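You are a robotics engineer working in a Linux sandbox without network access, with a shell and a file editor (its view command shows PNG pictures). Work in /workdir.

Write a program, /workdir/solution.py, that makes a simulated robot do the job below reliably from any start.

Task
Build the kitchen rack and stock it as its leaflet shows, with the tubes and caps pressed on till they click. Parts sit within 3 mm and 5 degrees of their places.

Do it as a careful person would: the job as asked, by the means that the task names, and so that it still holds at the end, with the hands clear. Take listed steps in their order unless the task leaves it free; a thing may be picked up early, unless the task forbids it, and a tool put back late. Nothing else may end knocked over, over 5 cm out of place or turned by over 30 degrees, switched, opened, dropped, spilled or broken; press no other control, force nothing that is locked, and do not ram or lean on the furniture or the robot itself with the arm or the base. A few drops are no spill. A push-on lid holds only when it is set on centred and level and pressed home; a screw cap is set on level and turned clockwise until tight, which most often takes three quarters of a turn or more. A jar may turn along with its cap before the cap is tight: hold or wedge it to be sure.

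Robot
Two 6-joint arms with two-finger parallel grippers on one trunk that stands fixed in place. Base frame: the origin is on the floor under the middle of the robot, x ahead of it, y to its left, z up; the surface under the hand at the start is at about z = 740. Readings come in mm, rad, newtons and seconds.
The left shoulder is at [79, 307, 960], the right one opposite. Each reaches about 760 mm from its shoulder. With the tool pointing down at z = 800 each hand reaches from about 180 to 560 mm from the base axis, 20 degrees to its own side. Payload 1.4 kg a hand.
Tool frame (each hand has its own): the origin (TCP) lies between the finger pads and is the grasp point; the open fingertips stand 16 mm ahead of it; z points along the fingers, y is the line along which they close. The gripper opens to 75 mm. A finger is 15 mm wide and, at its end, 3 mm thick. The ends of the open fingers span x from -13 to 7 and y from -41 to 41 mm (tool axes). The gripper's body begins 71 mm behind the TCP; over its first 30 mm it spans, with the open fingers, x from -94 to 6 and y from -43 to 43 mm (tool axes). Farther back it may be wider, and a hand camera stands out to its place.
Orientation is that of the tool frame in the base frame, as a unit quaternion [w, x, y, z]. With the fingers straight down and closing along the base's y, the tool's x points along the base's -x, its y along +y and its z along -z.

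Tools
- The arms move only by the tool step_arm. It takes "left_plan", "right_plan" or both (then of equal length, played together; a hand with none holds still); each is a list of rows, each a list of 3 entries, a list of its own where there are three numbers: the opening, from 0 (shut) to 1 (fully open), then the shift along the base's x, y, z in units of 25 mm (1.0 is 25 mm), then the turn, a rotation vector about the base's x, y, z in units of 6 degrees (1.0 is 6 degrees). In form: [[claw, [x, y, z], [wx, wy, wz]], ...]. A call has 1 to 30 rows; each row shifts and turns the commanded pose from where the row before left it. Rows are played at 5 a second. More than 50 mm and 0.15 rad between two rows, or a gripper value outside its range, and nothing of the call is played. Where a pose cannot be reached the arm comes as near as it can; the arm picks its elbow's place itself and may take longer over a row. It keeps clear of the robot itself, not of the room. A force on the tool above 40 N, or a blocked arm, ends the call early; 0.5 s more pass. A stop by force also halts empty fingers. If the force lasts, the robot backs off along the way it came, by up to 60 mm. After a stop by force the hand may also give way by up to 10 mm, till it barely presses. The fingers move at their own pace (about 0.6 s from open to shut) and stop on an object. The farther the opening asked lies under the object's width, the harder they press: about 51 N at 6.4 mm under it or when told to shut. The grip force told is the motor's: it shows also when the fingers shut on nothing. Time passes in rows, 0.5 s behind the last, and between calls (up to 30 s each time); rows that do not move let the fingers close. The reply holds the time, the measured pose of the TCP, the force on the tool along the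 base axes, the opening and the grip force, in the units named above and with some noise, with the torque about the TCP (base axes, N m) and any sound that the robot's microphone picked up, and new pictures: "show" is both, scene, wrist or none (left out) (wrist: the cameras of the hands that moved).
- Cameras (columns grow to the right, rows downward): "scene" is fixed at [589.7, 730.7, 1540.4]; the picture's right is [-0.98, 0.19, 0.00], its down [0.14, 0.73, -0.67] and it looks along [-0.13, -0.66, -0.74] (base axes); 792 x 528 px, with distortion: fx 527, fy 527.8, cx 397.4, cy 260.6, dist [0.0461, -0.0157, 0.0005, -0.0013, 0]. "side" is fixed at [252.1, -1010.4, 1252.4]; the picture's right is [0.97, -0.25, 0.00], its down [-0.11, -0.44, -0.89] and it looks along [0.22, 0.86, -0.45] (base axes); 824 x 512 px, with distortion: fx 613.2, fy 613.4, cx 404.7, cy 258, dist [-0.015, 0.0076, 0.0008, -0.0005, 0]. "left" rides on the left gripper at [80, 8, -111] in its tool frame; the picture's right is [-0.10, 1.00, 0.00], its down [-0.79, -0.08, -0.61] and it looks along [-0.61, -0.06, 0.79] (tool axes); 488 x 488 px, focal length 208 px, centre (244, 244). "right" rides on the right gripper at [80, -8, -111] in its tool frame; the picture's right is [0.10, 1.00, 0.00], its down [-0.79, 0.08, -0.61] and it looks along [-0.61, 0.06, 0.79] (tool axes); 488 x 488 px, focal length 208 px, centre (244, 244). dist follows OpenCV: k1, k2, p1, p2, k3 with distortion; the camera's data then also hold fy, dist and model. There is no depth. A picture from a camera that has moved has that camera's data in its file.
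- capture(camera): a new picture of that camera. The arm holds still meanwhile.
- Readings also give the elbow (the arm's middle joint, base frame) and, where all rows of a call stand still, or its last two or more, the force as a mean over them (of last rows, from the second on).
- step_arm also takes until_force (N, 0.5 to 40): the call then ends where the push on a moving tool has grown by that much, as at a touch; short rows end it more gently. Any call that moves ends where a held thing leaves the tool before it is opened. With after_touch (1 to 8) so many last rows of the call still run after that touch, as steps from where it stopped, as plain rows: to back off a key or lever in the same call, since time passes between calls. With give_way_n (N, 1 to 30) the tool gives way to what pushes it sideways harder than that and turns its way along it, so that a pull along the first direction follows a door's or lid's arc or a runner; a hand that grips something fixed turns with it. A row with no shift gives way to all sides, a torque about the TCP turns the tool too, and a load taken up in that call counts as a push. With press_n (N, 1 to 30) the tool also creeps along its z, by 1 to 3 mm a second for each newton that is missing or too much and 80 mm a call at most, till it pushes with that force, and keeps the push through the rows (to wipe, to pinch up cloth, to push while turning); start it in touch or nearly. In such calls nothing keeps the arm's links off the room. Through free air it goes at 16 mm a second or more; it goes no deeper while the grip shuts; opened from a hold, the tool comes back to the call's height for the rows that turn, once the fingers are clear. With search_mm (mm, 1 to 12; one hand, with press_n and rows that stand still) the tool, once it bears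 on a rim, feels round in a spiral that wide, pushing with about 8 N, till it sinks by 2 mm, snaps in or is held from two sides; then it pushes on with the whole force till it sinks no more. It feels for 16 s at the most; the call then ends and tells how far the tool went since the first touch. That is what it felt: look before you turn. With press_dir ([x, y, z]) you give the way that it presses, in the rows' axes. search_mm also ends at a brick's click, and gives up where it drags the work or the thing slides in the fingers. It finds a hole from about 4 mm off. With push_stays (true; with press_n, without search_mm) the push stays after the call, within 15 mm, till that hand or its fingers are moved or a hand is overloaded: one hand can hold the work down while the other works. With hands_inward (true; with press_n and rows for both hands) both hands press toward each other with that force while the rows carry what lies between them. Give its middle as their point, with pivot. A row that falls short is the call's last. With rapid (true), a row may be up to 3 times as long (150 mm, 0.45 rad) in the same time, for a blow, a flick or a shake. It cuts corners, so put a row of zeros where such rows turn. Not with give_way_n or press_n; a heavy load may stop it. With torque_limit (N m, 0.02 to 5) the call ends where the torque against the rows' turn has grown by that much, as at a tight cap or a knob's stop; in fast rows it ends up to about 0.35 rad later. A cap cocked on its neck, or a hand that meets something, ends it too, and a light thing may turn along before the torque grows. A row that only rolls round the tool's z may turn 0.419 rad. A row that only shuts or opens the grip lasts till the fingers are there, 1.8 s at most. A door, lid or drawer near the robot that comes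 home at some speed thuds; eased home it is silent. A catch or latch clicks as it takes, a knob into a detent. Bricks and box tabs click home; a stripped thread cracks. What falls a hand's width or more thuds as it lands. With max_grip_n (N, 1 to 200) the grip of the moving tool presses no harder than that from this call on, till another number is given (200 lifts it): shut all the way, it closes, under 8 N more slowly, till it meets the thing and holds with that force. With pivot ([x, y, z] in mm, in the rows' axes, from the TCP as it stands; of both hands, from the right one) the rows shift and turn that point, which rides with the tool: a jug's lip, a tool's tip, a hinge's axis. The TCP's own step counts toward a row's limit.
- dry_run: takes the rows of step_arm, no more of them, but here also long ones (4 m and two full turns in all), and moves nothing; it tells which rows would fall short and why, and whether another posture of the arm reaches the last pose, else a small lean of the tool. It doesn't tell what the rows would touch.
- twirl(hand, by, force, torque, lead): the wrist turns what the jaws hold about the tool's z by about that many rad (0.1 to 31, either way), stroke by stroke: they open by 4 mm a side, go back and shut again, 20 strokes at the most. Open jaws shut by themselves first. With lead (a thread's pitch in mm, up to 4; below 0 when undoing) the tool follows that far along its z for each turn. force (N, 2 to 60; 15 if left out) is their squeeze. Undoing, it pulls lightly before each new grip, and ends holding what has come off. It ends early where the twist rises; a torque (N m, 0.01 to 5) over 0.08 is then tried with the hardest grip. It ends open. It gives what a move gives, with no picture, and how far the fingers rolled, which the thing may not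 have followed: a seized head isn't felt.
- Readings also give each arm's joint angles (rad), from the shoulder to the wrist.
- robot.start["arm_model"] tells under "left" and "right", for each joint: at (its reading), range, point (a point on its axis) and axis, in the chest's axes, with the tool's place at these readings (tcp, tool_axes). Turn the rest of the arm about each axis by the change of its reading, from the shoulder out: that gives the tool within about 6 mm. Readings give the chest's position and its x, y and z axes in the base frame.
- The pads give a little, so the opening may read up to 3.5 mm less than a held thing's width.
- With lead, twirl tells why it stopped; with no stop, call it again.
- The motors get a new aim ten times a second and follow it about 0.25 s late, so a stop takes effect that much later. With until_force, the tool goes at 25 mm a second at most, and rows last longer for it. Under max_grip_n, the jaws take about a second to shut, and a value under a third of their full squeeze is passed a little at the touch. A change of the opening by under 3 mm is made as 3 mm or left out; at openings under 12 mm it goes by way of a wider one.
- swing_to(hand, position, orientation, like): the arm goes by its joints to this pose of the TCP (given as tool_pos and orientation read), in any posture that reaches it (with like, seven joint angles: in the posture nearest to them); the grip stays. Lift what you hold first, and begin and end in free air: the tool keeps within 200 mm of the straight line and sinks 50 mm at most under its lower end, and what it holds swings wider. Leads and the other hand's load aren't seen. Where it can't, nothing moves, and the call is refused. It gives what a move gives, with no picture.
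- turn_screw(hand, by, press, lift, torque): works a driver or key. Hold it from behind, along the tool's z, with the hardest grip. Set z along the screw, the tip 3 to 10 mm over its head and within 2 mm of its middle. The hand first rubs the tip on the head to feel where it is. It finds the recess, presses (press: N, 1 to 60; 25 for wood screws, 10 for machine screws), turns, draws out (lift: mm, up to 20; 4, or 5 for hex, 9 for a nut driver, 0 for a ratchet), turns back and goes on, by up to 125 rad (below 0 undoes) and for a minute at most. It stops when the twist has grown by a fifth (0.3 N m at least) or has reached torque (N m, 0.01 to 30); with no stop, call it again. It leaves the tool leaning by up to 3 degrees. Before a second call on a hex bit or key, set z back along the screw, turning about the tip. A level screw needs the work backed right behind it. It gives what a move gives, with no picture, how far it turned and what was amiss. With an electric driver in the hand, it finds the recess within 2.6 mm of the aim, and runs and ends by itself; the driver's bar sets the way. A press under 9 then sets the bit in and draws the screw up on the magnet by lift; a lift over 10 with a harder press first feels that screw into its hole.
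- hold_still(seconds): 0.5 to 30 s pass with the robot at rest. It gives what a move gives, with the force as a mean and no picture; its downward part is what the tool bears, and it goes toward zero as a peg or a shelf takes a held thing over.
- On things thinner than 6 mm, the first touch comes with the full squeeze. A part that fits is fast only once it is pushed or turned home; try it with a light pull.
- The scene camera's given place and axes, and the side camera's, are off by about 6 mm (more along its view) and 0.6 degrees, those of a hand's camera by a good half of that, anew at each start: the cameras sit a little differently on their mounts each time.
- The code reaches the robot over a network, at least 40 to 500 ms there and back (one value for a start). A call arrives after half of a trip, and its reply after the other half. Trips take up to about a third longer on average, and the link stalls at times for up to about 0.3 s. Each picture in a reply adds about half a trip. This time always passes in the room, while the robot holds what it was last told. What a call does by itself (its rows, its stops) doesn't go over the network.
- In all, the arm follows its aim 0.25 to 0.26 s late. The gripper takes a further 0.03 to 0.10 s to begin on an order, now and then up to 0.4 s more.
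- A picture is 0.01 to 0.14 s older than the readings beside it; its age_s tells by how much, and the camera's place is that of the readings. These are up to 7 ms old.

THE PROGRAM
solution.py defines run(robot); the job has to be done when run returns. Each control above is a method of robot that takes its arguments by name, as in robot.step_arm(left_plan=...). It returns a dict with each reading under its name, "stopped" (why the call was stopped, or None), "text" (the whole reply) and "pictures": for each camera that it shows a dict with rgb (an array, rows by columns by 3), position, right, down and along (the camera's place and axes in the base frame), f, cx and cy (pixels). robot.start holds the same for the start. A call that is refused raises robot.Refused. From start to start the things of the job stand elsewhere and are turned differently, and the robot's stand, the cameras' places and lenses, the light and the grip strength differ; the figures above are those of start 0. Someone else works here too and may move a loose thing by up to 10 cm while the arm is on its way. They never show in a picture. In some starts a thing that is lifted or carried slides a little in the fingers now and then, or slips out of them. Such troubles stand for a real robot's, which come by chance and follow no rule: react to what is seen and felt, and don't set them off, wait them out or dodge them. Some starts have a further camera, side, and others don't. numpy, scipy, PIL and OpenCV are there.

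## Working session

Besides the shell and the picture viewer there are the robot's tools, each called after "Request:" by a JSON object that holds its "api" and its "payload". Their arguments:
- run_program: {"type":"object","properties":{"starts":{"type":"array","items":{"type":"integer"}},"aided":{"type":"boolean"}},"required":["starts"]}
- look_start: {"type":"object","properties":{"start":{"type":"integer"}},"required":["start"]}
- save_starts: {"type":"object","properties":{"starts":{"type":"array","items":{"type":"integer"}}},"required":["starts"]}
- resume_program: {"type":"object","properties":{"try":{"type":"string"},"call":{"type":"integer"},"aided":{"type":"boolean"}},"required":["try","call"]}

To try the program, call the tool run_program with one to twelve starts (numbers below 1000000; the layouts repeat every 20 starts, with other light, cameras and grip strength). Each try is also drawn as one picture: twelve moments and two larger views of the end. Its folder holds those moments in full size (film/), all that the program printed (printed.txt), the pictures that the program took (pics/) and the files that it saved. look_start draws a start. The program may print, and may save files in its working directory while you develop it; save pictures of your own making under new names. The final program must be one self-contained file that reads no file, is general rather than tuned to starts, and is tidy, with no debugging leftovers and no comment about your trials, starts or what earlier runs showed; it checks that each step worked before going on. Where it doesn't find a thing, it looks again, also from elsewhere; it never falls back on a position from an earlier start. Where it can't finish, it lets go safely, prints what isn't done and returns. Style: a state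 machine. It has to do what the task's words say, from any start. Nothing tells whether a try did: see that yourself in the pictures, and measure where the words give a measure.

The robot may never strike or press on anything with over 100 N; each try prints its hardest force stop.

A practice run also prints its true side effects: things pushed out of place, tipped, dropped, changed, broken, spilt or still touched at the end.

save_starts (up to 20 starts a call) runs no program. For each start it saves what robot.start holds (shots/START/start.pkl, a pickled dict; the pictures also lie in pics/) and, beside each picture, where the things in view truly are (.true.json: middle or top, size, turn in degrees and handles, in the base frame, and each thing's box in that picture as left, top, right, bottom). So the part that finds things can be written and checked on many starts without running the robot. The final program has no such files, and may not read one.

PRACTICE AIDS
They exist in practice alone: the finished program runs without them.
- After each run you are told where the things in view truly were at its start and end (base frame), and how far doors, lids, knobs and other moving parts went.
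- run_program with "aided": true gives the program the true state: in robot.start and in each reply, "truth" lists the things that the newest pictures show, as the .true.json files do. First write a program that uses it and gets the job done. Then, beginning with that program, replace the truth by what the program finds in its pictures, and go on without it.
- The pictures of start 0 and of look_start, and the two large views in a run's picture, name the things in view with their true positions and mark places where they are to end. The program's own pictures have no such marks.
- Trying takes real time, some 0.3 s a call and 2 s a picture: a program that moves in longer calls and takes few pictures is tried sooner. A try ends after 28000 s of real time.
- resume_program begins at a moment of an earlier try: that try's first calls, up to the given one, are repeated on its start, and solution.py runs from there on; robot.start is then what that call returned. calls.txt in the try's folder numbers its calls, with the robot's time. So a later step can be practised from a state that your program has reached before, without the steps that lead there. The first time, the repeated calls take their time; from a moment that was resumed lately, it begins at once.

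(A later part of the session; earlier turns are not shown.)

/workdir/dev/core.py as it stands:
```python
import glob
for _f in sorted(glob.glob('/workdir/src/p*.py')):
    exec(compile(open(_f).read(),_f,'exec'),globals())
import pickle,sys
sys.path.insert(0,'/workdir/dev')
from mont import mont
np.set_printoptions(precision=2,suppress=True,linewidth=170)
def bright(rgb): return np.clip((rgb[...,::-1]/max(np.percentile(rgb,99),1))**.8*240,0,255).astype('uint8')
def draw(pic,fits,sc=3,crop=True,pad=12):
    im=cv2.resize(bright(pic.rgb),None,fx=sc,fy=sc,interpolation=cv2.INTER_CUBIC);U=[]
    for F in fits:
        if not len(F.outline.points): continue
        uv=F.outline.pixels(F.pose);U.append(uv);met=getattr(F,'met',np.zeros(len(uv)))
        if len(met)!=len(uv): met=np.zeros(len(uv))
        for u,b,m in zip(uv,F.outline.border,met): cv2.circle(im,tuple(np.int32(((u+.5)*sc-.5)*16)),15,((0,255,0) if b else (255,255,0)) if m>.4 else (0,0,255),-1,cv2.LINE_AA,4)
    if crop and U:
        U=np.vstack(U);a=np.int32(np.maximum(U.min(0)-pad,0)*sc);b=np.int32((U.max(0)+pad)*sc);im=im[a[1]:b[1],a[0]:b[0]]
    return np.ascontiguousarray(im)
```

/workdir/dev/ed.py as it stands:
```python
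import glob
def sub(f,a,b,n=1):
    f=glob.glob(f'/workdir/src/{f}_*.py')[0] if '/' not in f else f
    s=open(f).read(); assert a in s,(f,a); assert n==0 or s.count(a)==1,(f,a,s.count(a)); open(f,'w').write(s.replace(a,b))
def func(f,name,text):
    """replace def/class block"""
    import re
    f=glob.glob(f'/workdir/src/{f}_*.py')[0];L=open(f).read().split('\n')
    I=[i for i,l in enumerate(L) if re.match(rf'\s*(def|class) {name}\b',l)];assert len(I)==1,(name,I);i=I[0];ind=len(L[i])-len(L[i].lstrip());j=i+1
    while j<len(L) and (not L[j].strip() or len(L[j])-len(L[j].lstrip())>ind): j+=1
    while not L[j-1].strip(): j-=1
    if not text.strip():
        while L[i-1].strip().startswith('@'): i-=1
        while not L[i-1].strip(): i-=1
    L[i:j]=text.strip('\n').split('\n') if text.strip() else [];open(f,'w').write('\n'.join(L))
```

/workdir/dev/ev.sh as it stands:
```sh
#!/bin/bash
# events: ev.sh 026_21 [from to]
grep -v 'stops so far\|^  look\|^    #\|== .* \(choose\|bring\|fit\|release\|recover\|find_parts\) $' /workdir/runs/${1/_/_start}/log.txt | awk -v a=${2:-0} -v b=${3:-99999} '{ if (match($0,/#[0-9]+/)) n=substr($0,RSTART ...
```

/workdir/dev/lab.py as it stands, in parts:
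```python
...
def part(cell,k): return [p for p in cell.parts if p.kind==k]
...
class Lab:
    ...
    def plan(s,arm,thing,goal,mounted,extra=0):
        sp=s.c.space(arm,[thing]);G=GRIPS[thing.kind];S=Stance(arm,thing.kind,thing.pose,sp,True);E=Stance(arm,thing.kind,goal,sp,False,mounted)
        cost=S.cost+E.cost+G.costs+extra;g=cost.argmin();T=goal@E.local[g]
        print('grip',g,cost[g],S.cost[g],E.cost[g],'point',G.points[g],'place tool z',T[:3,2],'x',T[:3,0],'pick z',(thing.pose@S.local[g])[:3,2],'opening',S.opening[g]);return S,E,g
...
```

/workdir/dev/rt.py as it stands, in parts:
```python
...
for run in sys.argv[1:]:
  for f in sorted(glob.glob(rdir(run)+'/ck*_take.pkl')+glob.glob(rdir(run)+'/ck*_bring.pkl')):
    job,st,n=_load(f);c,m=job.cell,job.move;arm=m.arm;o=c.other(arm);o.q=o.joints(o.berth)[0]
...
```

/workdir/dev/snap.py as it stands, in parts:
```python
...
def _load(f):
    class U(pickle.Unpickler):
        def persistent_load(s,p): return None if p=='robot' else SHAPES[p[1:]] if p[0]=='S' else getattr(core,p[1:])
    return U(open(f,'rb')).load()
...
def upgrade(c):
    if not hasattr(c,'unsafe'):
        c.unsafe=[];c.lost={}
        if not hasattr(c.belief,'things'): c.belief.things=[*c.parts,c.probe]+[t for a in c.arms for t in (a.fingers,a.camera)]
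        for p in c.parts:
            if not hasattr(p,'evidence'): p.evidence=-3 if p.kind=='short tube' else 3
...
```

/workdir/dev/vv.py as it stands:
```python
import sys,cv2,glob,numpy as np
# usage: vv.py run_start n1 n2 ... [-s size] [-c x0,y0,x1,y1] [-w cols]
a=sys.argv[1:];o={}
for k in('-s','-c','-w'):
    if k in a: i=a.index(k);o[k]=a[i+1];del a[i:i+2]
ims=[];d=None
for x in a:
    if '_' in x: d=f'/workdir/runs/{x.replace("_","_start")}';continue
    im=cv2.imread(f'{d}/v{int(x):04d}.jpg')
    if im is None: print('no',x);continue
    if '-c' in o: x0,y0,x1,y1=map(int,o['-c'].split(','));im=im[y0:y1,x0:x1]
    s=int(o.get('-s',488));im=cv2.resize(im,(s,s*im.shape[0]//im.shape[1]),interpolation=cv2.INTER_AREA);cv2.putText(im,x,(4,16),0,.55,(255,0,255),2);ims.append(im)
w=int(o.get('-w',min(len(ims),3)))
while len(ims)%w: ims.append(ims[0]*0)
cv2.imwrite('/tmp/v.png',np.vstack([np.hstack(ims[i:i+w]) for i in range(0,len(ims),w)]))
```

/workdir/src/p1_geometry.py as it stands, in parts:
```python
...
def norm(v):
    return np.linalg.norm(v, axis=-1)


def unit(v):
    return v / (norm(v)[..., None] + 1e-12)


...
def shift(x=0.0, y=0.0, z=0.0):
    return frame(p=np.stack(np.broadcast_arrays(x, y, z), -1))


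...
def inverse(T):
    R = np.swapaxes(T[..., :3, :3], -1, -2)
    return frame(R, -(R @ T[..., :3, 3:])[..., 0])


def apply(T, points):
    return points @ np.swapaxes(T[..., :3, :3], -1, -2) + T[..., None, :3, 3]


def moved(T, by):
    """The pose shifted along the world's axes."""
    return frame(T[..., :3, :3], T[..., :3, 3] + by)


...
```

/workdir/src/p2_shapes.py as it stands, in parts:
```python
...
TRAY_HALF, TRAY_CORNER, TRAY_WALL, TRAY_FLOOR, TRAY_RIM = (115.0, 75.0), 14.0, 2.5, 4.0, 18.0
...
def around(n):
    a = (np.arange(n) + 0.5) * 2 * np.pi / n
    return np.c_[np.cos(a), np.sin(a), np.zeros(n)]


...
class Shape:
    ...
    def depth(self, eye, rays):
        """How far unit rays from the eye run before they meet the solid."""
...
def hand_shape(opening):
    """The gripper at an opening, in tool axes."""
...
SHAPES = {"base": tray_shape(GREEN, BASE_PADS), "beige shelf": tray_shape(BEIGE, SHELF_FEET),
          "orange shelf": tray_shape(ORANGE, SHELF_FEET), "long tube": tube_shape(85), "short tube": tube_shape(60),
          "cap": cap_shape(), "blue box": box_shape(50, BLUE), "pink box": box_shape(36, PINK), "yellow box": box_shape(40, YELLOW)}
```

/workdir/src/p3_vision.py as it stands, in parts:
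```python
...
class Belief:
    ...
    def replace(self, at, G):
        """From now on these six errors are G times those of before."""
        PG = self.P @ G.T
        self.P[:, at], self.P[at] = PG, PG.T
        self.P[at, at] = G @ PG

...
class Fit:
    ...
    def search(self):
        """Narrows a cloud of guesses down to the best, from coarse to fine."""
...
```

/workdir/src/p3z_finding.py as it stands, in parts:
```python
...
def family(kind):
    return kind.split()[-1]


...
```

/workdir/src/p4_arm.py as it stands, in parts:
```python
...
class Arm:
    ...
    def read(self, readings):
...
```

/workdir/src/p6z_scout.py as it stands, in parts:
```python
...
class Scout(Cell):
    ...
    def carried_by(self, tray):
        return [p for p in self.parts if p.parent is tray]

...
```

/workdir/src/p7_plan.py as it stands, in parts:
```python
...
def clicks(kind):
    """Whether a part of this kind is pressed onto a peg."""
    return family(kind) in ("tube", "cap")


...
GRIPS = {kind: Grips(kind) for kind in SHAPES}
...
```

```bash
cd /workdir/dev; for r in 41 42 44 46 47 48 52 54; do echo "--- $r"; grep -B1 '^[a-z_]*: ' ../runs/030_start$r/log.txt | grep -v '^--' | sed -E 's/ +/ /g' | cut -c1-110 | paste - - | awk -F'\t' '{match($1,/#[0-9]+/); print substr($1,RSTART,RLENGTH), $2}'; done
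```

```text
--- 41
#506 release: the pink box is off its place
--- 42
#105 fit: the rack is not where it stood
#323 take: the left hand met something
#336 take: the grip on the beige shelf failed
#461 bring: the rack is not where it stood
#738 take: the grip on the cap failed
--- 44
#166 fit: the long tube does not go home
#422 take: the short tube can't be made out
#464 take: things have moved around the short tube
#604 release: the pink box is off its place
#787 take: no free way for the right arm
--- 46
#306 take: things have moved around the beige shelf
--- 47
#275 bring: the rack is not where it stood
#305 bring: the rack is not where it stood
#698 take: things have moved around the cap
#772 fit: the cap does not go home
--- 48
#122 fit: the right hand met something
#570 fit: the short tube does not go home
#764 fit: the cap does not go home
--- 52
#716 fit: the cap does not go home
#797 fit: the cap does not go home
--- 54
#548 bring: the rack is not where it stood
```

```bash
cd /workdir/dev; cat sh.py | head -20; python3 sh.py 030_47 268 312 | cut -c1-330
```

```text
import sys,re
# compact log: sh.py run from to
a,b=int(sys.argv[2]),int(sys.argv[3]);n=0;K=int(sys.argv[4]) if len(sys.argv)>4 else 3
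for l in open('/workdir/runs/'+sys.argv[1].replace('_','_start')+'/log.txt'):
    m=re.search(r'#(\d+)',l);n=int(m[1]) if m else n
    if not a<=n<=b: continue
    l=l.rstrip()
    if 'stops so far' in l: continue
    if 'look #' in l:
        h,_,r=l.partition(f'#{n} ');P=r[2:].split(' | ')
        if not r[2:].strip(): continue
        l=f' L{n} '+' | '.join(re.sub(r' v\d\.\d+','',p) for p in P[:K])+(f' +{len(P)-K}' if len(P)>K else '')
    l=re.sub(r' +',' ',l).replace('[ ','[').replace(' ]',']').replace('. ',' ').replace('.]',']').replace('-0 ','0 ') if 'look' in l or l.startswith(' ') else l[:230]
    print(l)
 #268 t501.6 lead [3 -1.1 -4.1] F[4.1 1.1 4.9] w2.6 g58.0
 L270 beige sh q0.77 n80 s1.8 [-0.7 -0.1 0.3][-0.5 0.1 -0.2] T[1 -10 -2]y-0t2/2
== #270 t504.8 bring
 L272 beige sh q0.78 n81 s2.2 [-0.3 0 -0.2][-0.1 0.2 0] T[-2 -6 -1]y-1t0/0
 L275 beige sh q0.76 n81 s1.6 [-0.2 -0.1 -0.1][-0.1 0.1 0] T[-1 -4 -2]y0t0/0
bring: the rack is not where it stood
 L278 beige sh q0.80 n81 s1.2 [-0.1 0 -0.1][-0.1 0 0] T[-1 -4 -2]y0t0/0
== #278 t518.6 recover
 L281 beige sh q0.77 n81 s1.2 [0 0 -0.1][-0.1 0 -0] T[1 -9 -2]y-1t1/1
 #284 t532.4 lead [-1.3 0.9 -0.7] F[-7.5 -2.6 2] w19.6 g0.0
 L286 beige sh q0.85 n94 s1.6 f0.89 [-1.6 -1.6 1.2][-0.4 0.3 0.1] T[1 -9 0]y-1t0/0
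 L290 base NO q0.92 n71 s1.2 [-3.1 1 -0.1][0.1 0.4 -0.2] T[-2 -4 -2]y-1t0/0 | base NO q0.73 n91 s2.2 [26.7 0 -0.1][0 0 -0] T[28 -4 -2]y-1t0/0 | base NO q0.74 n96 s2.6 [-2.3 30.9 -0.1][0.1 0.2 -0.1] T[-2 26 -2]y-1t0/0 +79
== #290 t543.4 find_parts
== #290 t543.4 choose
== #290 t543.4 take beige shelf left cost -0.7 from [616.8 501.  752.2] to [369.3  92.8 846.1] base grip 45 at [  0.  -73.8  13. ] open 20.0/20.0 z [0.6, -0.24, -0.77] -> z [0.64, 0.02, -0.77] x [-0.77, -0.02, -0.64] slack 93 43
 L293 beige sh q0.83 n105 s0.7 f0.89 [-0.4 0.9 0.5][0.1 0 -0.3] T[1 -8 0]y-1t0/0 | cap q0.93 n21 s0.9 f0.82 [-0.6 -0.9 -0.2][0 0 -0.1] T[-1 -8 0]t0/0
 L295 beige sh q0.78 n103 s1.6 f0.82 [0.1 0.3 0.2][0.2 -0.1 -0.2] T[1 -9 0]y-1t0/0
 #298 t568.9 lead [1.2 -1 -3.4] F[-5.3 -2.3 1.6] w2.6 g58.1
 L300 beige sh q0.78 n95 s1.9 [0.2 0 -0.7][-0.6 -0.2 -0.2] T[1 -10 -1]y-0t1/1
== #300 t572.1 bring
 L302 beige sh q0.76 n95 s2.7 [-0.1 0 -0.4][-0.2 0.2 -0] T[-1 -4 -1]y-0t1/1
 L305 beige sh q0.77 n95 s2.0 [0.3 0.1 -0.4][-0.1 0 -0] T[-1 -5 -2]y-1t0/0
bring: the rack is not where it stood
 L308 beige sh q0.77 n95 s1.7 [0.1 0.1 -0.2][-0.1 0 -0] T[-1 -4 -2]y0t0/0
== #308 t585.6 recover
 L311 beige sh q0.77 n95 s1.4 [0.2 0 -0.2][-0.1 0 -0] T[1 -10 -2]y-1t2/2
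```

```bash
cd /workdir/dev; python3 vv.py 030_47 272 275 339 -s 480 -w 3 2>&1 | tail -3; ./ev.sh 030_47 305 380; python3 sh.py 030_54 540 552 | cut -c1-300;  python3 sh.py 030_42 453 462 | cut -c1-300
```

```text
[ WARN:0@0.033] global loadsave.cpp:275 findDecoder imread_('/workdir/runs/030_start47/v0339.jpg'): can't open/read file: check file path/integrity
no 339
#320 beige shelf left cost 2 from [619 501 752] to [372 92 846] base grip 55 open 20/20 sl 116 34
#378 short tube left cost -4 from [440 367 750] to [468 152 894] beige shelf grip 15 open 40/40 sl 94 98
 #541 t969.1 lead [1.3 -2.1 -1.3] F[5.1 -1.1 0.6] w2.5 g60.1
 L543 orange s q0.88 n64 s2.3 [-0.4 0.1 0.3][0.7 0 0.3] T[12 12 -2]y1t1/1
== #543 t972.3 bring
 L545 orange s q0.73 n64 s1.6 [-0.1 -0.1 -0.1][0.2 0.1 0] T[9 4 -3]y1t1/1
 L548 orange s q0.73 n64 s1.0 [0.1 -0.1 -0.2][0.1 0 -0] T[9 5 -3]y0t1/0
bring: the rack is not where it stood
 L551 orange s q0.77 n64 s1.1 [0 -0.1 -0.1][0.1 0 -0] T[9 5 -3]y0t0/0
== #551 t986.6 recover
 #454 t833.7 lead [0.2 -1.4 -4.1] F[2.4 0.7 2.5] w2.6 g52.1
 L456 beige sh q0.81 n54 s2.1 [0.5 0.1 -1.3][-0.3 0.1 -0.2] T[-21 0 0]y1t0/1
== #456 t836.8 bring
 L458 beige sh q0.75 n56 s1.5 [0.2 0.1 -0.3][-0.2 0 -0] T[-14 4 0]y2t0/1 | base q0.95 n53 s2.2 [1.4 2.9 -0.6][0.5 -0.2 0.2] T[-14 5 -2]y1t0/0
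 L461 beige sh q0.78 n56 s0.9 [0 0.1 -0.1][-0.1 0 -0] T[-14 5 -1]y1t1/0
bring: the rack is not where it stood
```

View /tmp/v.png

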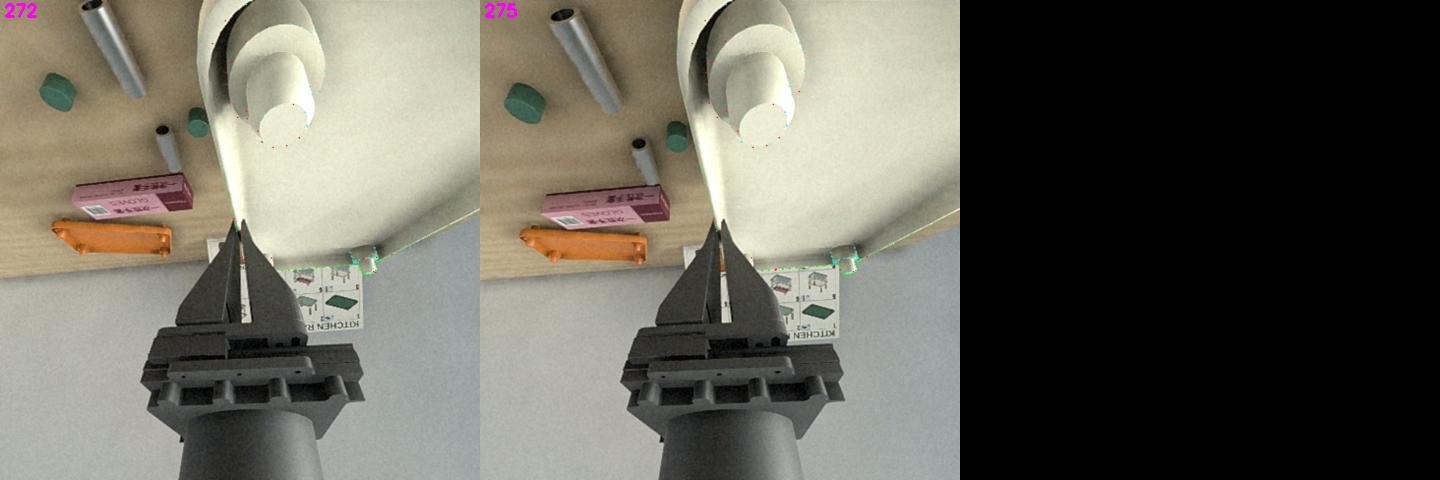

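```bash
cd /workdir; sed -n 1,154p src/p7_plan.py
```

```text
# ---------------------------------------------------------------- choosing grips

HOVER = 45.0
# Near full stretch the joints' friction reads as a great force, which stops the arm.
LEAST_SLACK = 7.0
HALF_TURN = spin(2, np.array([0, np.pi]))
FIRM_PRESS, MOST_LEAD = 38, 105

# The leaflet: each step's part, the tray that it goes on, and its places there.
STEPS = [("long tube", "base", PEGS + 60.5 * Z), ("blue box", "base", [TRAY_FLOOR * Z]), ("beige shelf", "base", [103 * Z]),
         ("short tube", "beige shelf", PEGS + 48 * Z), ("pink box", "beige shelf", [TRAY_FLOOR * Z]),
         ("orange shelf", "beige shelf", [78 * Z]), ("cap", "orange shelf", PEGS + TRAY_RIM * Z),
         ("yellow box", "orange shelf", [TRAY_FLOOR * Z])]


def clicks(kind):
    """Whether a part of this kind is pressed onto a peg."""
    return family(kind) in ("tube", "cap")


def rack_at(site):
    """For each step, the poses that its parts have in a rack whose base has this pose."""
    poses = {"base": [site]}
    for kind, tray, places in STEPS:
        poses[kind] = [poses[tray][0] @ shift(*place) for place in places]
    return poses


def rack_before(site, kind):
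    """The solids that stand while a part of this kind is fetched."""
    poses = rack_at(site)
    built = list(poses)[:list(poses).index(kind) + clicks(kind)]
    return [(SHAPES[k], pose) for k in built for pose in poses[k]]


def rack_outline(site, kind):
    """A generous block round all that stands while a part of this kind is fetched."""
    top = max(apply(pose, shape.corners)[:, 2].max() for shape, pose in rack_before(site, kind))
    return slab(TRAY_HALF[0] + 10, TRAY_HALF[1] + 10, top + 8 - site[2, 3]), site


def pinch(point, turn, down, reach):
    """The tool's pose with its pads on a point and its fingertips reach mm further down."""
    dx, _, dz = down @ turn[:3, :3]
    lowest = max(7 * dx, -4.7 * dx) + FINGERTIP * dz
    from_tip = (dx + FINGERTIP * dz - lowest + reach) / (dx / 4 + dz)
    return shift(*point) @ turn @ shift(from_tip / 4 - 1, 0, from_tip - FINGERTIP)


class Grips:
    """The ways to hold one kind of part, as poses of the tool in the part's axes, each with a cost."""

    def __init__(self, kind):
        shape, self.family = SHAPES[kind], family(kind)
        top, rows = shape.high[2], []
        if self.family == "tube":
            self.width, self.opening = 2 * TUBE_RADIUS, 40.0
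            for lean, at in itertools.product((-28, -22, -15, 0, 15, 30, 40, 48, 55), (0, top - 24, top - 14)):
                if lean < 10 or at == 0:
                    rows.append(((0, 0, at), aimed(0, (90 + lean) * DEG), X, 8.0, at / 30))
            rows += [((0, 0, 10 - top), aimed(0, (90 + lean) * DEG), X, 8.0, 4) for lean in (40, 48, 55)]
            rows += [((0, 0, top - 8), aimed(0, lean * DEG), -Z, 8.0, 6) for lean in (0, 25)]
        elif self.family == "cap":
            self.width, self.opening = 2 * CAP_RADIUS, 42.0
            rows = [((0, 0, 12), aimed(0, lean * DEG), -Z, 9.0 - 3 * (lean > 50), abs(lean - 25) / 40)
                    for lean in (-10, 0, 10, 20, 30, 38, 44, 48, 52, 55)]
            rows += [((0, 0, 12), aimed(0, lean * DEG), -Z, reach, 3) for lean, reach in ((-30, 9), (-42, 8), (-50, 7.5), (62, 9), (70, 9.5))]
            rows += [((0, 0, 9), aimed(0, lean * DEG), Z, 8.0, 3) for lean in (-132, -140, 150)]
            rows += [((0, 0, 10.5), aimed(0, s * lean * DEG), s * X, 8.0, 3) for lean in (60, 85, 110, 130) for s in (1, -1)]
        elif self.family == "box":
            self.width, self.opening = BOX_WIDTH, FULL_OPENING
            for lean, at in itertools.product((-25, -12, 0, 12, 25, 35, 45, 52, 60), (0, -20, -45)):
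                rows.append(((at, 0, top - 14), aimed(0, lean * DEG), -Z, 15.0, (at / 22) ** 2 + abs(lean) / 90))
        else:
            self.width, self.opening = TRAY_WALL, 20.0
            a, b = np.array(TRAY_HALF) - TRAY_WALL / 2
            for lean, side in itertools.product((-20, 0, 15, 30, 40, 48, 55), (1, -1)):
                turn = aimed(0, lean * DEG)
                rows += [((at, side * b, 13), turn, -Z, 7.0, (at / 30) ** 2) for at in (0, -25, -50)]
                rows += [((side * a, at, 13), spin(2, np.pi / 2) @ turn, -Z, 7.0, 0.7 + (at / 25) ** 2) for at in (0, -20)]
        self.points = np.array([row[0] for row in rows], float)
        self.poses = np.array([pinch(*row[:4]) for row in rows])
        self.costs = np.array([row[4] for row in rows])

    def alike(self, upright):
        """Turns that leave the part looking the same."""
        round_about = spin(2, np.arange(0, 360, 12) * DEG)
        if self.family == "tube":
            over = spin(0, np.array([0, np.pi]))
            return (over[:, None] @ round_about).reshape(-1, 4, 4) if upright else over
        return round_about if self.family == "cap" else HALF_TURN

    def slants(self, picking):
        """Ways to meet the part, as (turn, opening, cost); a tube met out of square turns into line as the fingers shut."""
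        found = [(frame(), self.opening, 0)]
        if clicks(self.family):
            found.append((frame(), self.width + 9, 2))
        if self.family == "tube" and picking:
            found += [(spin(0, s * a * DEG), opening, cost) for a, opening, cost in ((15, 55, 2), (30, 68, 4), (45, 75, 8)) for s in (1, -1)]
        return found

    def tools(self, pose, slant):
        """The tool's poses for every symmetry and grip, with the part at the pose."""
        about = frame(p=self.points)
        return pose @ self.alike(abs(pose[2, 2]) > 0.7)[:, None] @ (about @ slant @ inverse(about) @ self.poses)


GRIPS = {kind: Grips(kind) for kind in SHAPES}


def hazard(arm, tools, opening, width, space, target, pressing, least_slack):
    """How tight it is to lower the hand to each pose, and to press there; infinite where it can't be done."""
    q, slack = arm.joints(tools)
    slack = np.minimum(slack, arm.joints(moved(tools, Z * HOVER))[1] + 4)
    cost = np.where(slack > least_slack, np.interp(slack, (7, 14, 25, 40), (8, 3, 0.7, 0)), np.inf)
    if pressing and (able := np.isfinite(cost)).any():
        pressed = bearing_down(arm.side, q[able], np.zeros(3), FIRM_PRESS)
        lead = norm((link_frames(arm.side, pressed)[-1] - tools[able])[:, :3, 3])
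        from_stand = Space([(ROBOT_STAND, frame())]).gaps(*arm.balls(pressed, width)).min(1)
        cost[able] += np.where((from_stand > 5) & (joint_slack(pressed) > 0), np.maximum(lead - MOST_LEAD + 20, 0) / 14, np.inf)
    if (able := np.isfinite(cost)).any():
        places, radii = arm.balls(q[able], opening)
        finger = np.arange(len(radii)) < 2 * len(FINGER_BALLS)
        tip = finger & (radii < 4)
        on_the_way = places + Z * np.array([0, 14, 28, HOVER])[:, None, None, None]
        shut = arm.balls(q[able], min(opening, width))[0]
        room = space.gaps(np.concatenate([on_the_way, shut[None]]), radii, within=22).min(0) + 6 * tip
        room = np.minimum(room, places[..., 2] - radii - TABLE_Z + np.where(tip, 20, 4 * finger)).min(1)
        own = target.gaps(places, radii, within=5)
        fits = (own > np.where(finger, 0.5, 4)).all(1) & ((places[..., 2] - radii).min(1) > TABLE_Z + 0.8) & (room > 7)
        cost[able] += np.where(fits, 6 * (1 - np.minimum(room, 20) / 20) ** 2, np.inf)
    return cost


class Stance:
    """For each grip, an arm's best way to a part at a pose: its cost, and the tool's pose in the part's axes."""

    def __init__(self, arm, kind, pose, space, picking=False, pressing=False, least_slack=LEAST_SLACK):
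        grips = GRIPS[kind]
        self.arm, self.pose, n = arm, pose, len(grips.costs)
        self.cost, self.local, self.opening = np.full(n, np.inf), np.zeros((n, 4, 4)), np.zeros(n)
        target = Space([(SHAPES[kind], pose)])
        for slant, opening, extra in grips.slants(picking and abs(pose[2, 2]) < 0.7):
            tools, worth = grips.tools(pose, slant), np.flatnonzero(self.cost > extra)
            cost = hazard(arm, tools[:, worth], opening, grips.width, space, target, pressing, least_slack) + extra
            if pressing:
                camera_above_peg = (tools[:, worth] @ arm.camera.local)[..., 2, 3] - pose[2, 3] - SHAPES[kind].low[2]
                cost += np.interp(camera_above_peg, (-20, 0, 25), (8, 4, 0))
            for column, g in enumerate(worth):
                best = cost[:, column].argmin()
                if cost[best, column] < self.cost[g]:
                    self.cost[g], self.local[g], self.opening[g] = cost[best, column], inverse(pose) @ tools[best, g], opening
```

```bash
cd /workdir; sed -n 1,215p src/p7z_planner.py
```

```text
# ---------------------------------------------------------------- deciding what to move where

Move = collections.namedtuple("Move", "cost part arm grip hold opening goal turn release tray place rest", defaults=[None])
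Tow = collections.namedtuple("Tow", "cost part arm handle hook way swept")
FINGERTIP_POINT = np.array([1, 0, FINGERTIP])
HARD = 13


def shoulder(arm):
    return np.array([60, 300 * arm.side, TABLE_Z])


def cheapest(moves):
    return min((move for move in moves if np.isfinite(move.cost)), key=lambda move: move.cost, default=None)


def ways_to_set(part):
    """Poses in which to let go of a part on the table, each with the pose that it settles in; the usual one first.

    A cap is turned over in steps of a quarter, each a little short, since the hand can't lean any farther."""
    toppled = part.kind == "cap" and part.pose[2, 2] < 0.7
    return [(on_table(part.kind, spin(1, tilt * DEG) @ frame(rest[:3, :3])), rest)
            for rest in ways_to_lie(part.kind)[:None if part.raised or toppled else 1] for tilt in ((0, 15, -15) if toppled else (0,))]


def handles(part, rack):
    """Points on a part's top edge by which it can be slid along, each with the way that it then goes; in the part's axes.

    Among the ways of a small part are those along the rack's walls, against which it may have rolled."""
    shape, up = part.shape, part.pose[2, :3]
    if family(part.kind) == "box":
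        a, b, top = shape.high
        return [(np.array(edge), s * way) for s in (1, -1)
                for edge, way in [((-s * a, 0, top), X)] + [((along, -s * b, top), Y) for along in np.linspace(-78, 78, 7)]]
    if not shape.small:
        a, b = np.array(TRAY_HALF) - TRAY_WALL
        return [(np.array(edge), s * way) for s in (1, -1)
                for edge, way in [((s * a, 0, TRAY_RIM), X)] + [((along, s * b, TRAY_RIM), Y) for along in (-50, 0, 50)]]
    ways = (inverse(part.pose) @ rack.pose @ spin(2, np.arange(12) * np.pi / 6))[:, :3, 0]
    if part.kind == "cap":
        return [(shape.middle + (up - way) * CAP_RADIUS, way) for way in ways]
    faces = [Z, -Z, np.cross(up, Z), np.cross(Z, up)] * (not part.upright)
    return [(up * TUBE_RADIUS - face * (shape.corners @ face).max(), ways[(ways @ face).argmax()]) for face in faces]


def dragged(shape, pose, point, step, count):
    """The poses of a part that is slid along by one of its points."""
    poses, c2 = [], (0.92 * shape.radius) ** 2
    for _ in range(count):
        p = (pose[:3, :3] @ point) * (1, 1, 0) * (not shape.small)
        v = (c2 * step + p * (p @ step)) / (c2 + p @ p)
        pose = frame(p=pose[:3, 3] + v) @ spin(2, np.cross(p, v)[2] / c2) @ frame(pose[:3, :3])
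        poses.append(pose)
    return np.array(poses)


def best_hook(arm, part, edge, way, space):
    """How to set the shut fingers behind an edge of a part, or over it, to slide it this way: the effort and the tool's pose."""
    at, fine = apply(part.pose, edge[None])[0], 1 + part.shape.small
    azimuth, tilt, roll, depth = (a.ravel() for a in np.meshgrid(
        np.linspace(-90, 90, 8 * fine - 3) * DEG, np.array([5, 25, 40, 50, 55, 60, 65, 70]) * DEG, np.arange(0, 360, 90 / fine) * DEG, (6, 2)))
    turns = aimed(heading(at - shoulder(arm)) + azimuth, tilt) @ spin(2, roll)
    hooked = turns[:, :3, 2] @ -unit(way) > 0.55
    tips = np.where(hooked[:, None], turns[:, :3, 2] * 9 / np.sin(tilt)[:, None] - Z, -8 * unit(way) - depth[:, None] * Z)
    hooks = frame(p=at + tips) @ turns @ shift(*-FINGERTIP_POINT)
    q, slack = arm.joints(moved(hooks, np.vstack([np.linspace(0 * way, way, 4), 15 * Z, 30 * Z])[:, None]))
    effort = (np.maximum(tilt / DEG - 50, 0) / 4 + np.abs(azimuth) + (6 - depth) / 2 + 2 * hooked * np.cos(roll) ** 2
              + np.interp(slack.min(0), (2, 8, 20), (6, 3, 0)))
    room = np.where(slack.min(0) > 2, 20.0, 0)
    for stage, joints in enumerate(q):
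        if not (able := room > 7.5).any():
            break
        places, radii = arm.balls(joints[able], 0)
        tip = radii < 6
        gaps = np.minimum(space.gaps(places, radii, within=25), places[..., 2] - radii - TABLE_Z) + 6 * tip
        if stage == 0:
            gaps *= Space([(part.shape, part.pose)]).gaps(places, radii, within=5) + 9 * tip * hooked[able, None] > 0.5
        room[able] = np.minimum(room[able], gaps.min(1))
    effort += np.where(room > 7.5, (20 - room) / 5, np.inf)
    return effort.min(), hooks[effort.argmin()]


class Planner:
    """Works out the next move from where the parts are."""

    def __init__(self, cell):
        self.cell, self.site, self.failures = cell, None, collections.Counter()
        self.slot_stances, self.checked, self.bad_sites = {}, {}, []

    def part(self, kind):
        return next(p for p in self.cell.parts if p.kind == kind)

    @property
    def stock(self):
        """The parts that are yet to go on the rack."""
        return [p for p in self.cell.loose if p.kind != "base" and p.sure]

    def open_places(self, kind, tray, places):
        taken = [p.local[:3, 3] for p in self.cell.parts if p.kind == kind and p.parent is not None]
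        return [place for place in places if all(norm(place - t) > 30 for t in taken)]

    def next_step(self):
        return next((step for step in STEPS if self.open_places(*step)), None)

    def pickings(self, part, space=None, pose=None, least_slack=LEAST_SLACK):
        space, pose = space or self.cell.space(without=[part]), part.pose if pose is None else pose
        return [Stance(arm, part.kind, pose, space, picking=True, least_slack=least_slack) for arm in self.cell.arms]

    def gripping_cost(self, part, space=None, pose=None, least_slack=LEAST_SLACK):
        return min((picking.cost + GRIPS[part.kind].costs / 2).min() + self.failures[part, picking.arm] * (pose is None)
                   for picking in self.pickings(part, space, pose, least_slack))

    def join(self, part, picking, placing, tray=None, place=None):
        """The best move that takes a part and sets it down in one grip; what has failed before costs more."""
        grips = GRIPS[part.kind]
        cost = picking.cost + placing.cost + grips.costs + [3 * self.failures[part, picking.arm, g] for g in range(len(grips.costs))]
        g = cost.argmin()
        return Move(cost[g] + self.failures[part, picking.arm] + self.cell.idle(picking.arm), part, picking.arm, g,
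                    picking.local[g], picking.opening[g], placing.pose, placing.local[g] @ inverse(grips.poses[g]), placing.opening[g], tray, place)

    def choose_site(self):
        """A place that both arms reach well, with few parts on it and room behind it."""
        base = self.part("base")
        x, y, turn = np.meshgrid(np.arange(340, 481, 10), np.arange(-140, 141, 10), (-10, 0, 10, 80, 90, 100))
        sites = (shift(x, y) @ spin(2, turn * DEG) @ ways_to_lie("base")[0]).reshape(-1, 4, 4)
        pegs, sideways = apply(sites, PEGS)[..., 0], np.abs(sites[:, 1, 3])
        cost = (np.maximum(275 - pegs.min(1), 0) / 20 + np.maximum(pegs.max(1) - 460, 0) / 25
                + np.maximum(sideways + 0.8 * pegs.max(1) - 465, 0) / 20 + sideways / 150)
        for site in self.bad_sites:
            cost += np.interp(norm(sites[:, :3, 3] - site[:3, 3]), (30, 90), (6, 0))
        for part in self.stock:
            gap = (base.shape.distance(apply(inverse(sites) @ part.pose, part.shape.balls[:, :3])) - part.shape.balls[:, 3]).min(1)
            cost += np.interp(gap, (18, 22, 70), (2, 0.9, 0)) * (1 + 3 * (family(part.kind) == "shelf"))
        self.settle_on(sites[cost.argmin()])

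    def settle_on(self, site):
        """Notes how the arms can reach each place in a rack that stands there."""
        self.site, self.checked = site, {}
        for kind, poses in rack_at(site).items():
            others = [[s for s in rack_before(site, kind) if norm(s[1][:3, 3] - pose[:3, 3]) > 1] for pose in poses]
            self.slot_stances[kind] = [[Stance(arm, kind, pose, Space(solids + [(ROBOT_STAND, frame())]), pressing=clicks(kind))
                                        for arm in self.cell.arms] for pose, solids in zip(poses, others)]

    def fetching_cost(self, part, pose):
        """How hard it will be to bring a part from this pose to its worst place, with the rack as high as it is by then."""
        order = [step[0] for step in STEPS]
        gone = [p for p in self.cell.parts if p is part or p not in self.stock or order.index(p.kind) <= order.index(part.kind)]
        pickings = self.pickings(part, self.cell.space(without=gone, more=[rack_outline(self.site, part.kind)]), pose, 16)
        return max(min((a.cost + b.cost + GRIPS[part.kind].costs).min() for a, b in zip(pickings, placings))
                   for placings in self.slot_stances[part.kind])

    def awkward(self):
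        """The parts that have to be brought closer or into the open before the rack grows."""
        for part in self.stock:
            if part not in self.checked or norm(self.checked[part][0] - part.place) > 8:
                self.checked[part] = part.place, self.fetching_cost(part, part.pose)
        return [p for p in self.stock if self.checked[p][1] > HARD or p.raised]

    def in_the_way(self, shape, poses, margin):
        """The loose parts that a solid at these poses would come close to."""
        return [p for p in self.stock if clearance(Space([(p.shape, p.pose)]), shape, poses, margin).min() < margin]

    def put_aside(self, part, keep_free=()):
        """A move to a free spot from which the part can later be fetched; None if there is none."""
        pickings = [p for p in self.pickings(part) if np.isfinite(p.cost).any()]
        return next(filter(None, (self.find_spot(part, pickings, *way, keep_free) for way in ways_to_set(part))), None)

    def find_spot(self, part, pickings, held, rest, keep_free):
        cell, shape = self.cell, part.shape
        space = cell.space(without=[part], more=[(SHAPES["base"], self.site), *keep_free])
        usual = np.allclose(rest, ways_to_lie(part.kind)[0])
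        halfway = not usual and (part.raised or part.pose[2, 2] < -0.7)
        turns = (0, 35, -35, 90) if part.kind != "cap" else (0,) if usual else (0, 180, 90, -90)
        spots, options = TABLE_GRID[8:60:3, ::3].reshape(-1, 3), []
        spots = spots[on_grid(cell.to_edge, spots) > shape.radius + 35]
        for picking, turn in itertools.product(pickings, np.array(turns) * DEG):
            away = spots - shoulder(picking.arm)
            near = (norm(away) > 250) & (norm(away) < 560) & (np.abs(heading(away)) < 65 * DEG)
            places = frame(p=spots[near] * (1, 1, 0)) @ spin(2, heading(away[near]) + turn)
            room = clearance(space, shape, places @ rest, 80)
            from_rack = clearance(Space([(SHAPES["base"], self.site)]), shape, places @ rest, 130)
            cost = ((80 - room) / 10 + (130 - from_rack) / 20 + np.maximum(norm(away[near]) - 430, 0) / 40 + 3 * usual * abs(np.sin(turn))
                    + norm(spots[near] - part.place) / 200 + picking.cost.min() + cell.idle(picking.arm))
            options += [(c, picking, place) for c, r, place in zip(cost, room, places) if r > 18]
        tried, moves = [], []
        for cost, picking, place in sorted(options, key=lambda option: option[0]):
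            if len(tried) < 40 and len(moves) < 4 and all(norm((place - t)[:3] * (40, 40, 40, 1)).sum() > 45 for t in tried):
                tried.append(place)
                move = self.join(part, picking, Stance(picking.arm, part.kind, place @ held, cell.space(without=[part])))
                if np.isfinite(move.cost) and (later := 0 if halfway else self.fetching_cost(part, place @ rest)) < HARD - 3:
                    moves.append(move._replace(cost=move.cost + cost + later, rest=place @ rest))
        return cheapest(moves)

    def set_base(self):
        """The move that brings the base to its site, or makes room for that; None if there is none."""
        base, blockers = self.part("base"), self.in_the_way(SHAPES["base"], self.site[None], 18)
        if blockers:
            return self.clear_away(blockers)
        space = self.cell.space(without=[base])
        return cheapest(self.join(base, picking, Stance(picking.arm, "base", self.site, space))._replace(rest=self.site)
                        for picking in self.pickings(base)) or self.work_loose(base)

    def mount(self):
        """The best move for the leaflet's next step, far places first."""
        kind, tray, places = self.next_step()
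        tray, moves = self.part(tray), []
        parts = [p for p in self.stock if p.kind == kind]
        pickings = [self.pickings(p) for p in parts]
        for place in self.open_places(kind, tray, places):
            goal = tray.pose @ shift(*place)
            for i, arm in enumerate(self.cell.arms):
                placing = Stance(arm, kind, goal, self.cell.space(without=parts[:len(parts) == 1]), pressing=clicks(kind))
                moves += [self.join(p, picking[i], placing, tray, place) for p, picking in zip(parts, pickings)]
        return cheapest(move._replace(cost=move.cost - move.goal[0, 3] / 100 + 2 * self.failures[kind, tuple(move.place)]) for move in moves)
```

```bash
cd /workdir/dev; export OMP_NUM_THREADS=1; python3 - <<'E'
from ed import *
sub('p7z','''    def mount(self):''','''    def in_sight(self, placing, kind, tray):
        """For each grip, how much of the tray and its tubes the hand's camera sees past a shelf that is held over them."""
        arm, held = placing.arm, moved(placing.pose, 18 * Z)
        tubes = [apply(p.pose, np.outer(np.linspace(-1, 1, 8), Z * p.shape.high[2])) for p in self.cell.carried_by(tray) if clicks(p.kind)]
        marks = np.vstack(tubes + [apply(tray.pose, around(24) * (*TRAY_HALF, 0) * 1.1 + Z * TRAY_RIM)])
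        seen, hand = np.zeros(len(placing.cost)), hand_shape(TRAY_WALL)
        for g in np.flatnonzero(np.isfinite(placing.cost)):
            tool = held @ placing.local[g]
            camera = tool @ arm.camera.local
            local = apply(inverse(camera), marks)
            shows = np.abs(local[:, :2]).max(1) < 1.1 * local[:, 2]
            for shape, pose in (SHAPES[kind], held), (hand, tool):
                pose = inverse(camera) @ pose
                shows &= shape.depth(inverse(pose)[:3, 3], unit(local) @ pose[:3, :3]) > norm(local)
            seen[g] = shows.sum()
        return seen

    def mount(self):''')
E
cat > sv.py <<'E'
from snap import *
from snap import _load
import re
for d in sorted(glob.glob('/workdir/runs/0[23][07-9]_start*')):
  run=d.split('/')[-1].replace('_start','_')
  if run<'027': continue
  L=open(d+'/log.txt').read()
  for f in sorted(glob.glob(d+'/ck*_bring.pkl')):
    job,st,n=_load(f);c,m=job.cell,job.move;upgrade(c)
    if m.tray is None or family(m.part.kind)!='shelf': continue
    class P: arm=m.arm;pose=m.tray.pose@shift(*m.place);cost=np.zeros(1);local=(m.turn@inverse(m.part.local))[None]
    s=job.plan.in_sight(P,m.part.kind,m.tray)[0]
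    seg=L.split(f'== #{n} ')[-1].split('\n== ')[0];cnt=[]
    for l in seg.split('\n'):
        if 'look #' in l: cnt.append(sum(int(x[1]) for p in l.split(' | ')[1:] if ' NO' not in p and (x:=re.search(r' n(\d+)',p))))
    nxt=re.findall(r'== #(\d+) \S+ (\w+)',L.split(f'== #{n} ')[-1])[:2]
    print(run,n,m.part.kind[:3],'g',m.grip,GRIPS[m.part.kind].points[m.grip][:2],'pred',s,'counts',cnt,nxt[0][1],int(nxt[1][0])-int(nxt[0][0]))
E
python3 sv.py 2>&1 | tail -50
```

```text
028_21 276 bei g 50 [ 0.   73.75] pred 8.0 counts [73, 103, 81] fit 5
028_21 582 ora g 55 [  0.   -73.75] pred 12.0 counts [105, 132, 108] fit 5
029_20 555 bei g 43 [113.75   0.  ] pred 10.0 counts [130, 96, 94] fit 5
029_26 330 bei g 43 [113.75   0.  ] pred 16.0 counts [172, 112, 112] fit 5
029_26 581 ora g 58 [-113.75    0.  ] pred 17.0 counts [174, 149, 115] fit 5
029_31 438 bei g 61 [-25.    73.75] pred 19.0 counts [168, 150, 132] fit 17
029_31 697 ora g 61 [-25.    73.75] pred 22.0 counts [199, 173, 162] fit 5
029_32 378 bei g 10 [ 0.   73.75] pred 4.0 counts [59, 45, 44] fit 5
029_32 600 ora g 25 [  0.   -73.75] pred 4.0 counts [27, 40, 39] fit 5
029_33 322 bei g 66 [-25.   -73.75] pred 21.0 counts [] recover 3
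029_33 340 bei g 55 [  0.   -73.75] pred 1.0 counts [] recover 3
029_33 363 bei g 50 [ 0.   73.75] pred 4.0 counts [66, 53, 62] fit 5
029_33 565 ora g 63 [113.75   0.  ] pred 33.0 counts [224, 177, 178] fit 5
029_34 340 bei g 48 [-113.75    0.  ] pred 16.0 counts [] recover 3
029_34 382 bei g 48 [-113.75    0.  ] pred 15.0 counts [178, 237, 114, 133, 116] fit 5
029_38 315 bei g 48 [-113.75    0.  ] pred 12.0 counts [222, 120, 111] fit 5
030_40 341 bei g 48 [-113.75    0.  ] pred 21.0 counts [193, 145, 134] fit 5
030_40 549 ora g 53 [113.75   0.  ] pred 16.0 counts [174, 162, 108] fit 5
030_41 295 bei g 50 [ 0.   73.75] pred 5.0 counts [66, 82, 75] fit 22
030_41 565 ora g 55 [  0.   -73.75] pred 8.0 counts [60, 102, 88] fit 5
030_42 456 bei g 10 [ 0.   73.75] pred 4.0 counts [53, 0, 0] recover 14
030_42 487 bei g 20 [ 0.   73.75] pred 4.0 counts [51, 46, 43] fit 5
030_42 707 ora g 66 [-25.   -73.75] pred 31.0 counts [253, 234, 227] fit 5
030_44 362 bei g 58 [-113.75    0.  ] pred 25.0 counts [123, 153, 126, 158, 131] fit 5
030_44 658 ora g 45 [  0.   -73.75] pred 4.0 counts [40, 50, 50] fit 5
030_46 323 bei g 53 [113.75   0.  ] pred 25.0 counts [147, 120, 112] fit 5
030_46 546 ora g 68 [-113.75    0.  ] pred 24.0 counts [68, 132, 136] fit 5
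030_47 270 bei g 35 [  0.   -73.75] pred 0.0 counts [0, 0, 0] recover 12
030_47 300 bei g 45 [  0.   -73.75] pred 0.0 counts [0, 0, 0] recover 12
030_47 329 bei g 55 [  0.   -73.75] pred 2.0 counts [10, 31, 29] fit 32
030_47 562 ora g 63 [113.75   0.  ] pred 35.0 counts [209, 177, 177] fit 5
030_48 358 bei g 30 [ 0.   73.75] pred 4.0 counts [0, 36, 36] fit 5
030_48 648 ora g 58 [-113.75    0.  ] pred 24.0 counts [179, 115, 118] fit 5
030_52 358 bei g 10 [ 0.   73.75] pred 5.0 counts [64, 50, 49] fit 5
030_52 572 ora g 25 [  0.   -73.75] pred 4.0 counts [41, 46, 38] fit 5
030_54 326 bei g 48 [-113.75    0.  ] pred 20.0 counts [185, 138, 130] fit 5
030_54 543 ora g 20 [ 0.   73.75] pred 0.0 counts [0, 0, 0] recover 13
030_54 577 ora g 35 [  0.   -73.75] pred 4.0 counts [75, 71, 70] fit 5
```

```bash
cd /workdir; sed -n '232,$p' src/p7z_planner.py
```

```text
    def sweeps(self, part):
        """Ways to slide a part well into reach, as (cost, handle's number, edge, step, poses); what is loose may be moved first."""
        cell, shape, found = self.cell, part.shape, []
        fixed = Space(cell.solids([part] + self.stock * (not part.raised)))
        least = min(clearance(fixed, shape, part.pose) - 2, 12)
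        tools = inverse(part.pose) @ GRIPS[part.kind].tools(part.pose, frame()).reshape(-1, 4, 4)
        for (handle, (edge, way)), aside in itertools.product(enumerate(handles(part, cell.rack)), (0,) if shape.small else (-30, -15, 0, 15, 30)):
            step = 10 * spin(2, aside * DEG)[:3, :3] @ unit(part.pose[:3, :3] @ way * (1, 1, 0))
            poses = dragged(shape, part.pose, edge, step, 26)
            counts = np.array([3, 5, 8, 11, 15, 20, 26])
            free = np.logical_and.accumulate(clearance(fixed, shape, poses) > least)[counts - 1]
            slack = np.max([arm.joints(poses[counts - 1, None] @ tools)[1] for arm in cell.arms], (0, 2))
            for count in counts[free & (slack > 35) & (on_grid(cell.to_edge, poses[counts - 1, :3, 3]) > 30)][:4]:
                cost = count / 3 + norm(np.cross(edge, way)[2:]) / 40 * (not shape.small) + (aside / 20) ** 2 + self.failures[part, handle]
                found.append((cost, handle, edge, step, poses[:count]))
        return sorted(found, key=lambda sweep: sweep[0])

    def tow(self, part):
        """A move that slides a part to where it can be gripped, or makes room for that; None if there is none."""
        cell, tows = self.cell, []
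        for cost, handle, edge, step, swept in self.sweeps(part)[:80]:
            blockers = [p for p in self.in_the_way(part.shape, swept, 14) if p is not part and not part.raised
                        and np.diff(clearance(Space([(p.shape, p.pose)]), part.shape, np.r_[[part.pose], swept])).min() < -2]
            if len(tows) < 6 and self.gripping_cost(part, cell.space(without=[part, *blockers]), swept[-1], 25) < 6:
                for arm in cell.arms:
                    space = Space(cell.solids([part, *blockers]) + [(ROBOT_STAND, frame())])
                    effort, hook = best_hook(arm, part, edge, step * len(swept), space)
                    if np.isfinite(effort):
                        tows.append((Tow(cost + effort + 4 * len(blockers), part, arm, handle, inverse(part.pose) @ hook, step * len(swept), swept), blockers))
        moves = (self.clear_away(blockers, [(part.shape, pose) for pose in tow.swept[::3]]) if blockers else tow
                 for tow, blockers in sorted(tows, key=lambda each: each[0].cost))
        return next(filter(None, moves), None)

    def note_failure(self, move):
        if isinstance(move, Tow):
            self.failures[move.part, move.handle] += 2
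        else:
            self.failures.update([(move.part, move.arm, move.grip), (move.part, move.arm)])
            if move.tray is not None:
                self.failures[move.part.kind, tuple(move.place)] += 1

    def clear_away(self, parts, keep_free=()):
        """The best move that puts one of these parts aside; None if there is none."""
        return next(filter(None, (self.put_aside(part, keep_free) for part in sorted(parts, key=lambda p: p.shape.radius))), None)

    def make_room(self, part, margin=35):
        return self.clear_away([p for p in self.in_the_way(part.shape, part.pose[None], margin) if p is not part], [(part.shape, part.pose)])

    def work_loose(self, part):
        """A move after which a part that is hard to grip is less so; None if there is no need or no way."""
        if self.gripping_cost(part) < HARD:
            return None
        crowded = self.gripping_cost(part, Space([])) < HARD and not part.raised
        return (crowded and self.make_room(part)) or self.tow(part)

    def gather(self):
        """A move that brings an awkward part closer or into the open; None if there is no need or no way."""
        for part in sorted(self.awkward(), key=lambda p: (not p.raised, p.shape.radius)):
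            if move := self.work_loose(part) or self.put_aside(part):
                return move
        return None

    def next_move(self):
        """What to do next; None if no way is seen."""
        base = self.part("base")
        if self.site is None:
            self.choose_site()
        off_site = norm(base.place - self.site[:3, 3]) + 120 * norm(np.cross(base.pose[:3, 0], self.site[:3, 0]))
        if off_site > 35 and not self.cell.carried_by(base):
            move = self.set_base()
            if move is None:
                self.bad_sites.append(self.site)
                self.site = None
            return move
        if off_site > 8:
            self.settle_on(base.pose)
        move = self.gather() or self.mount()
        if move is None:
            self.checked.clear()
            needed = [p for p in self.stock if p.kind == self.next_step()[0]]
            move = self.gather() or next(filter(None, (self.make_room(p, margin) for margin in (35, 90) for p in needed)), None)
        return move
```

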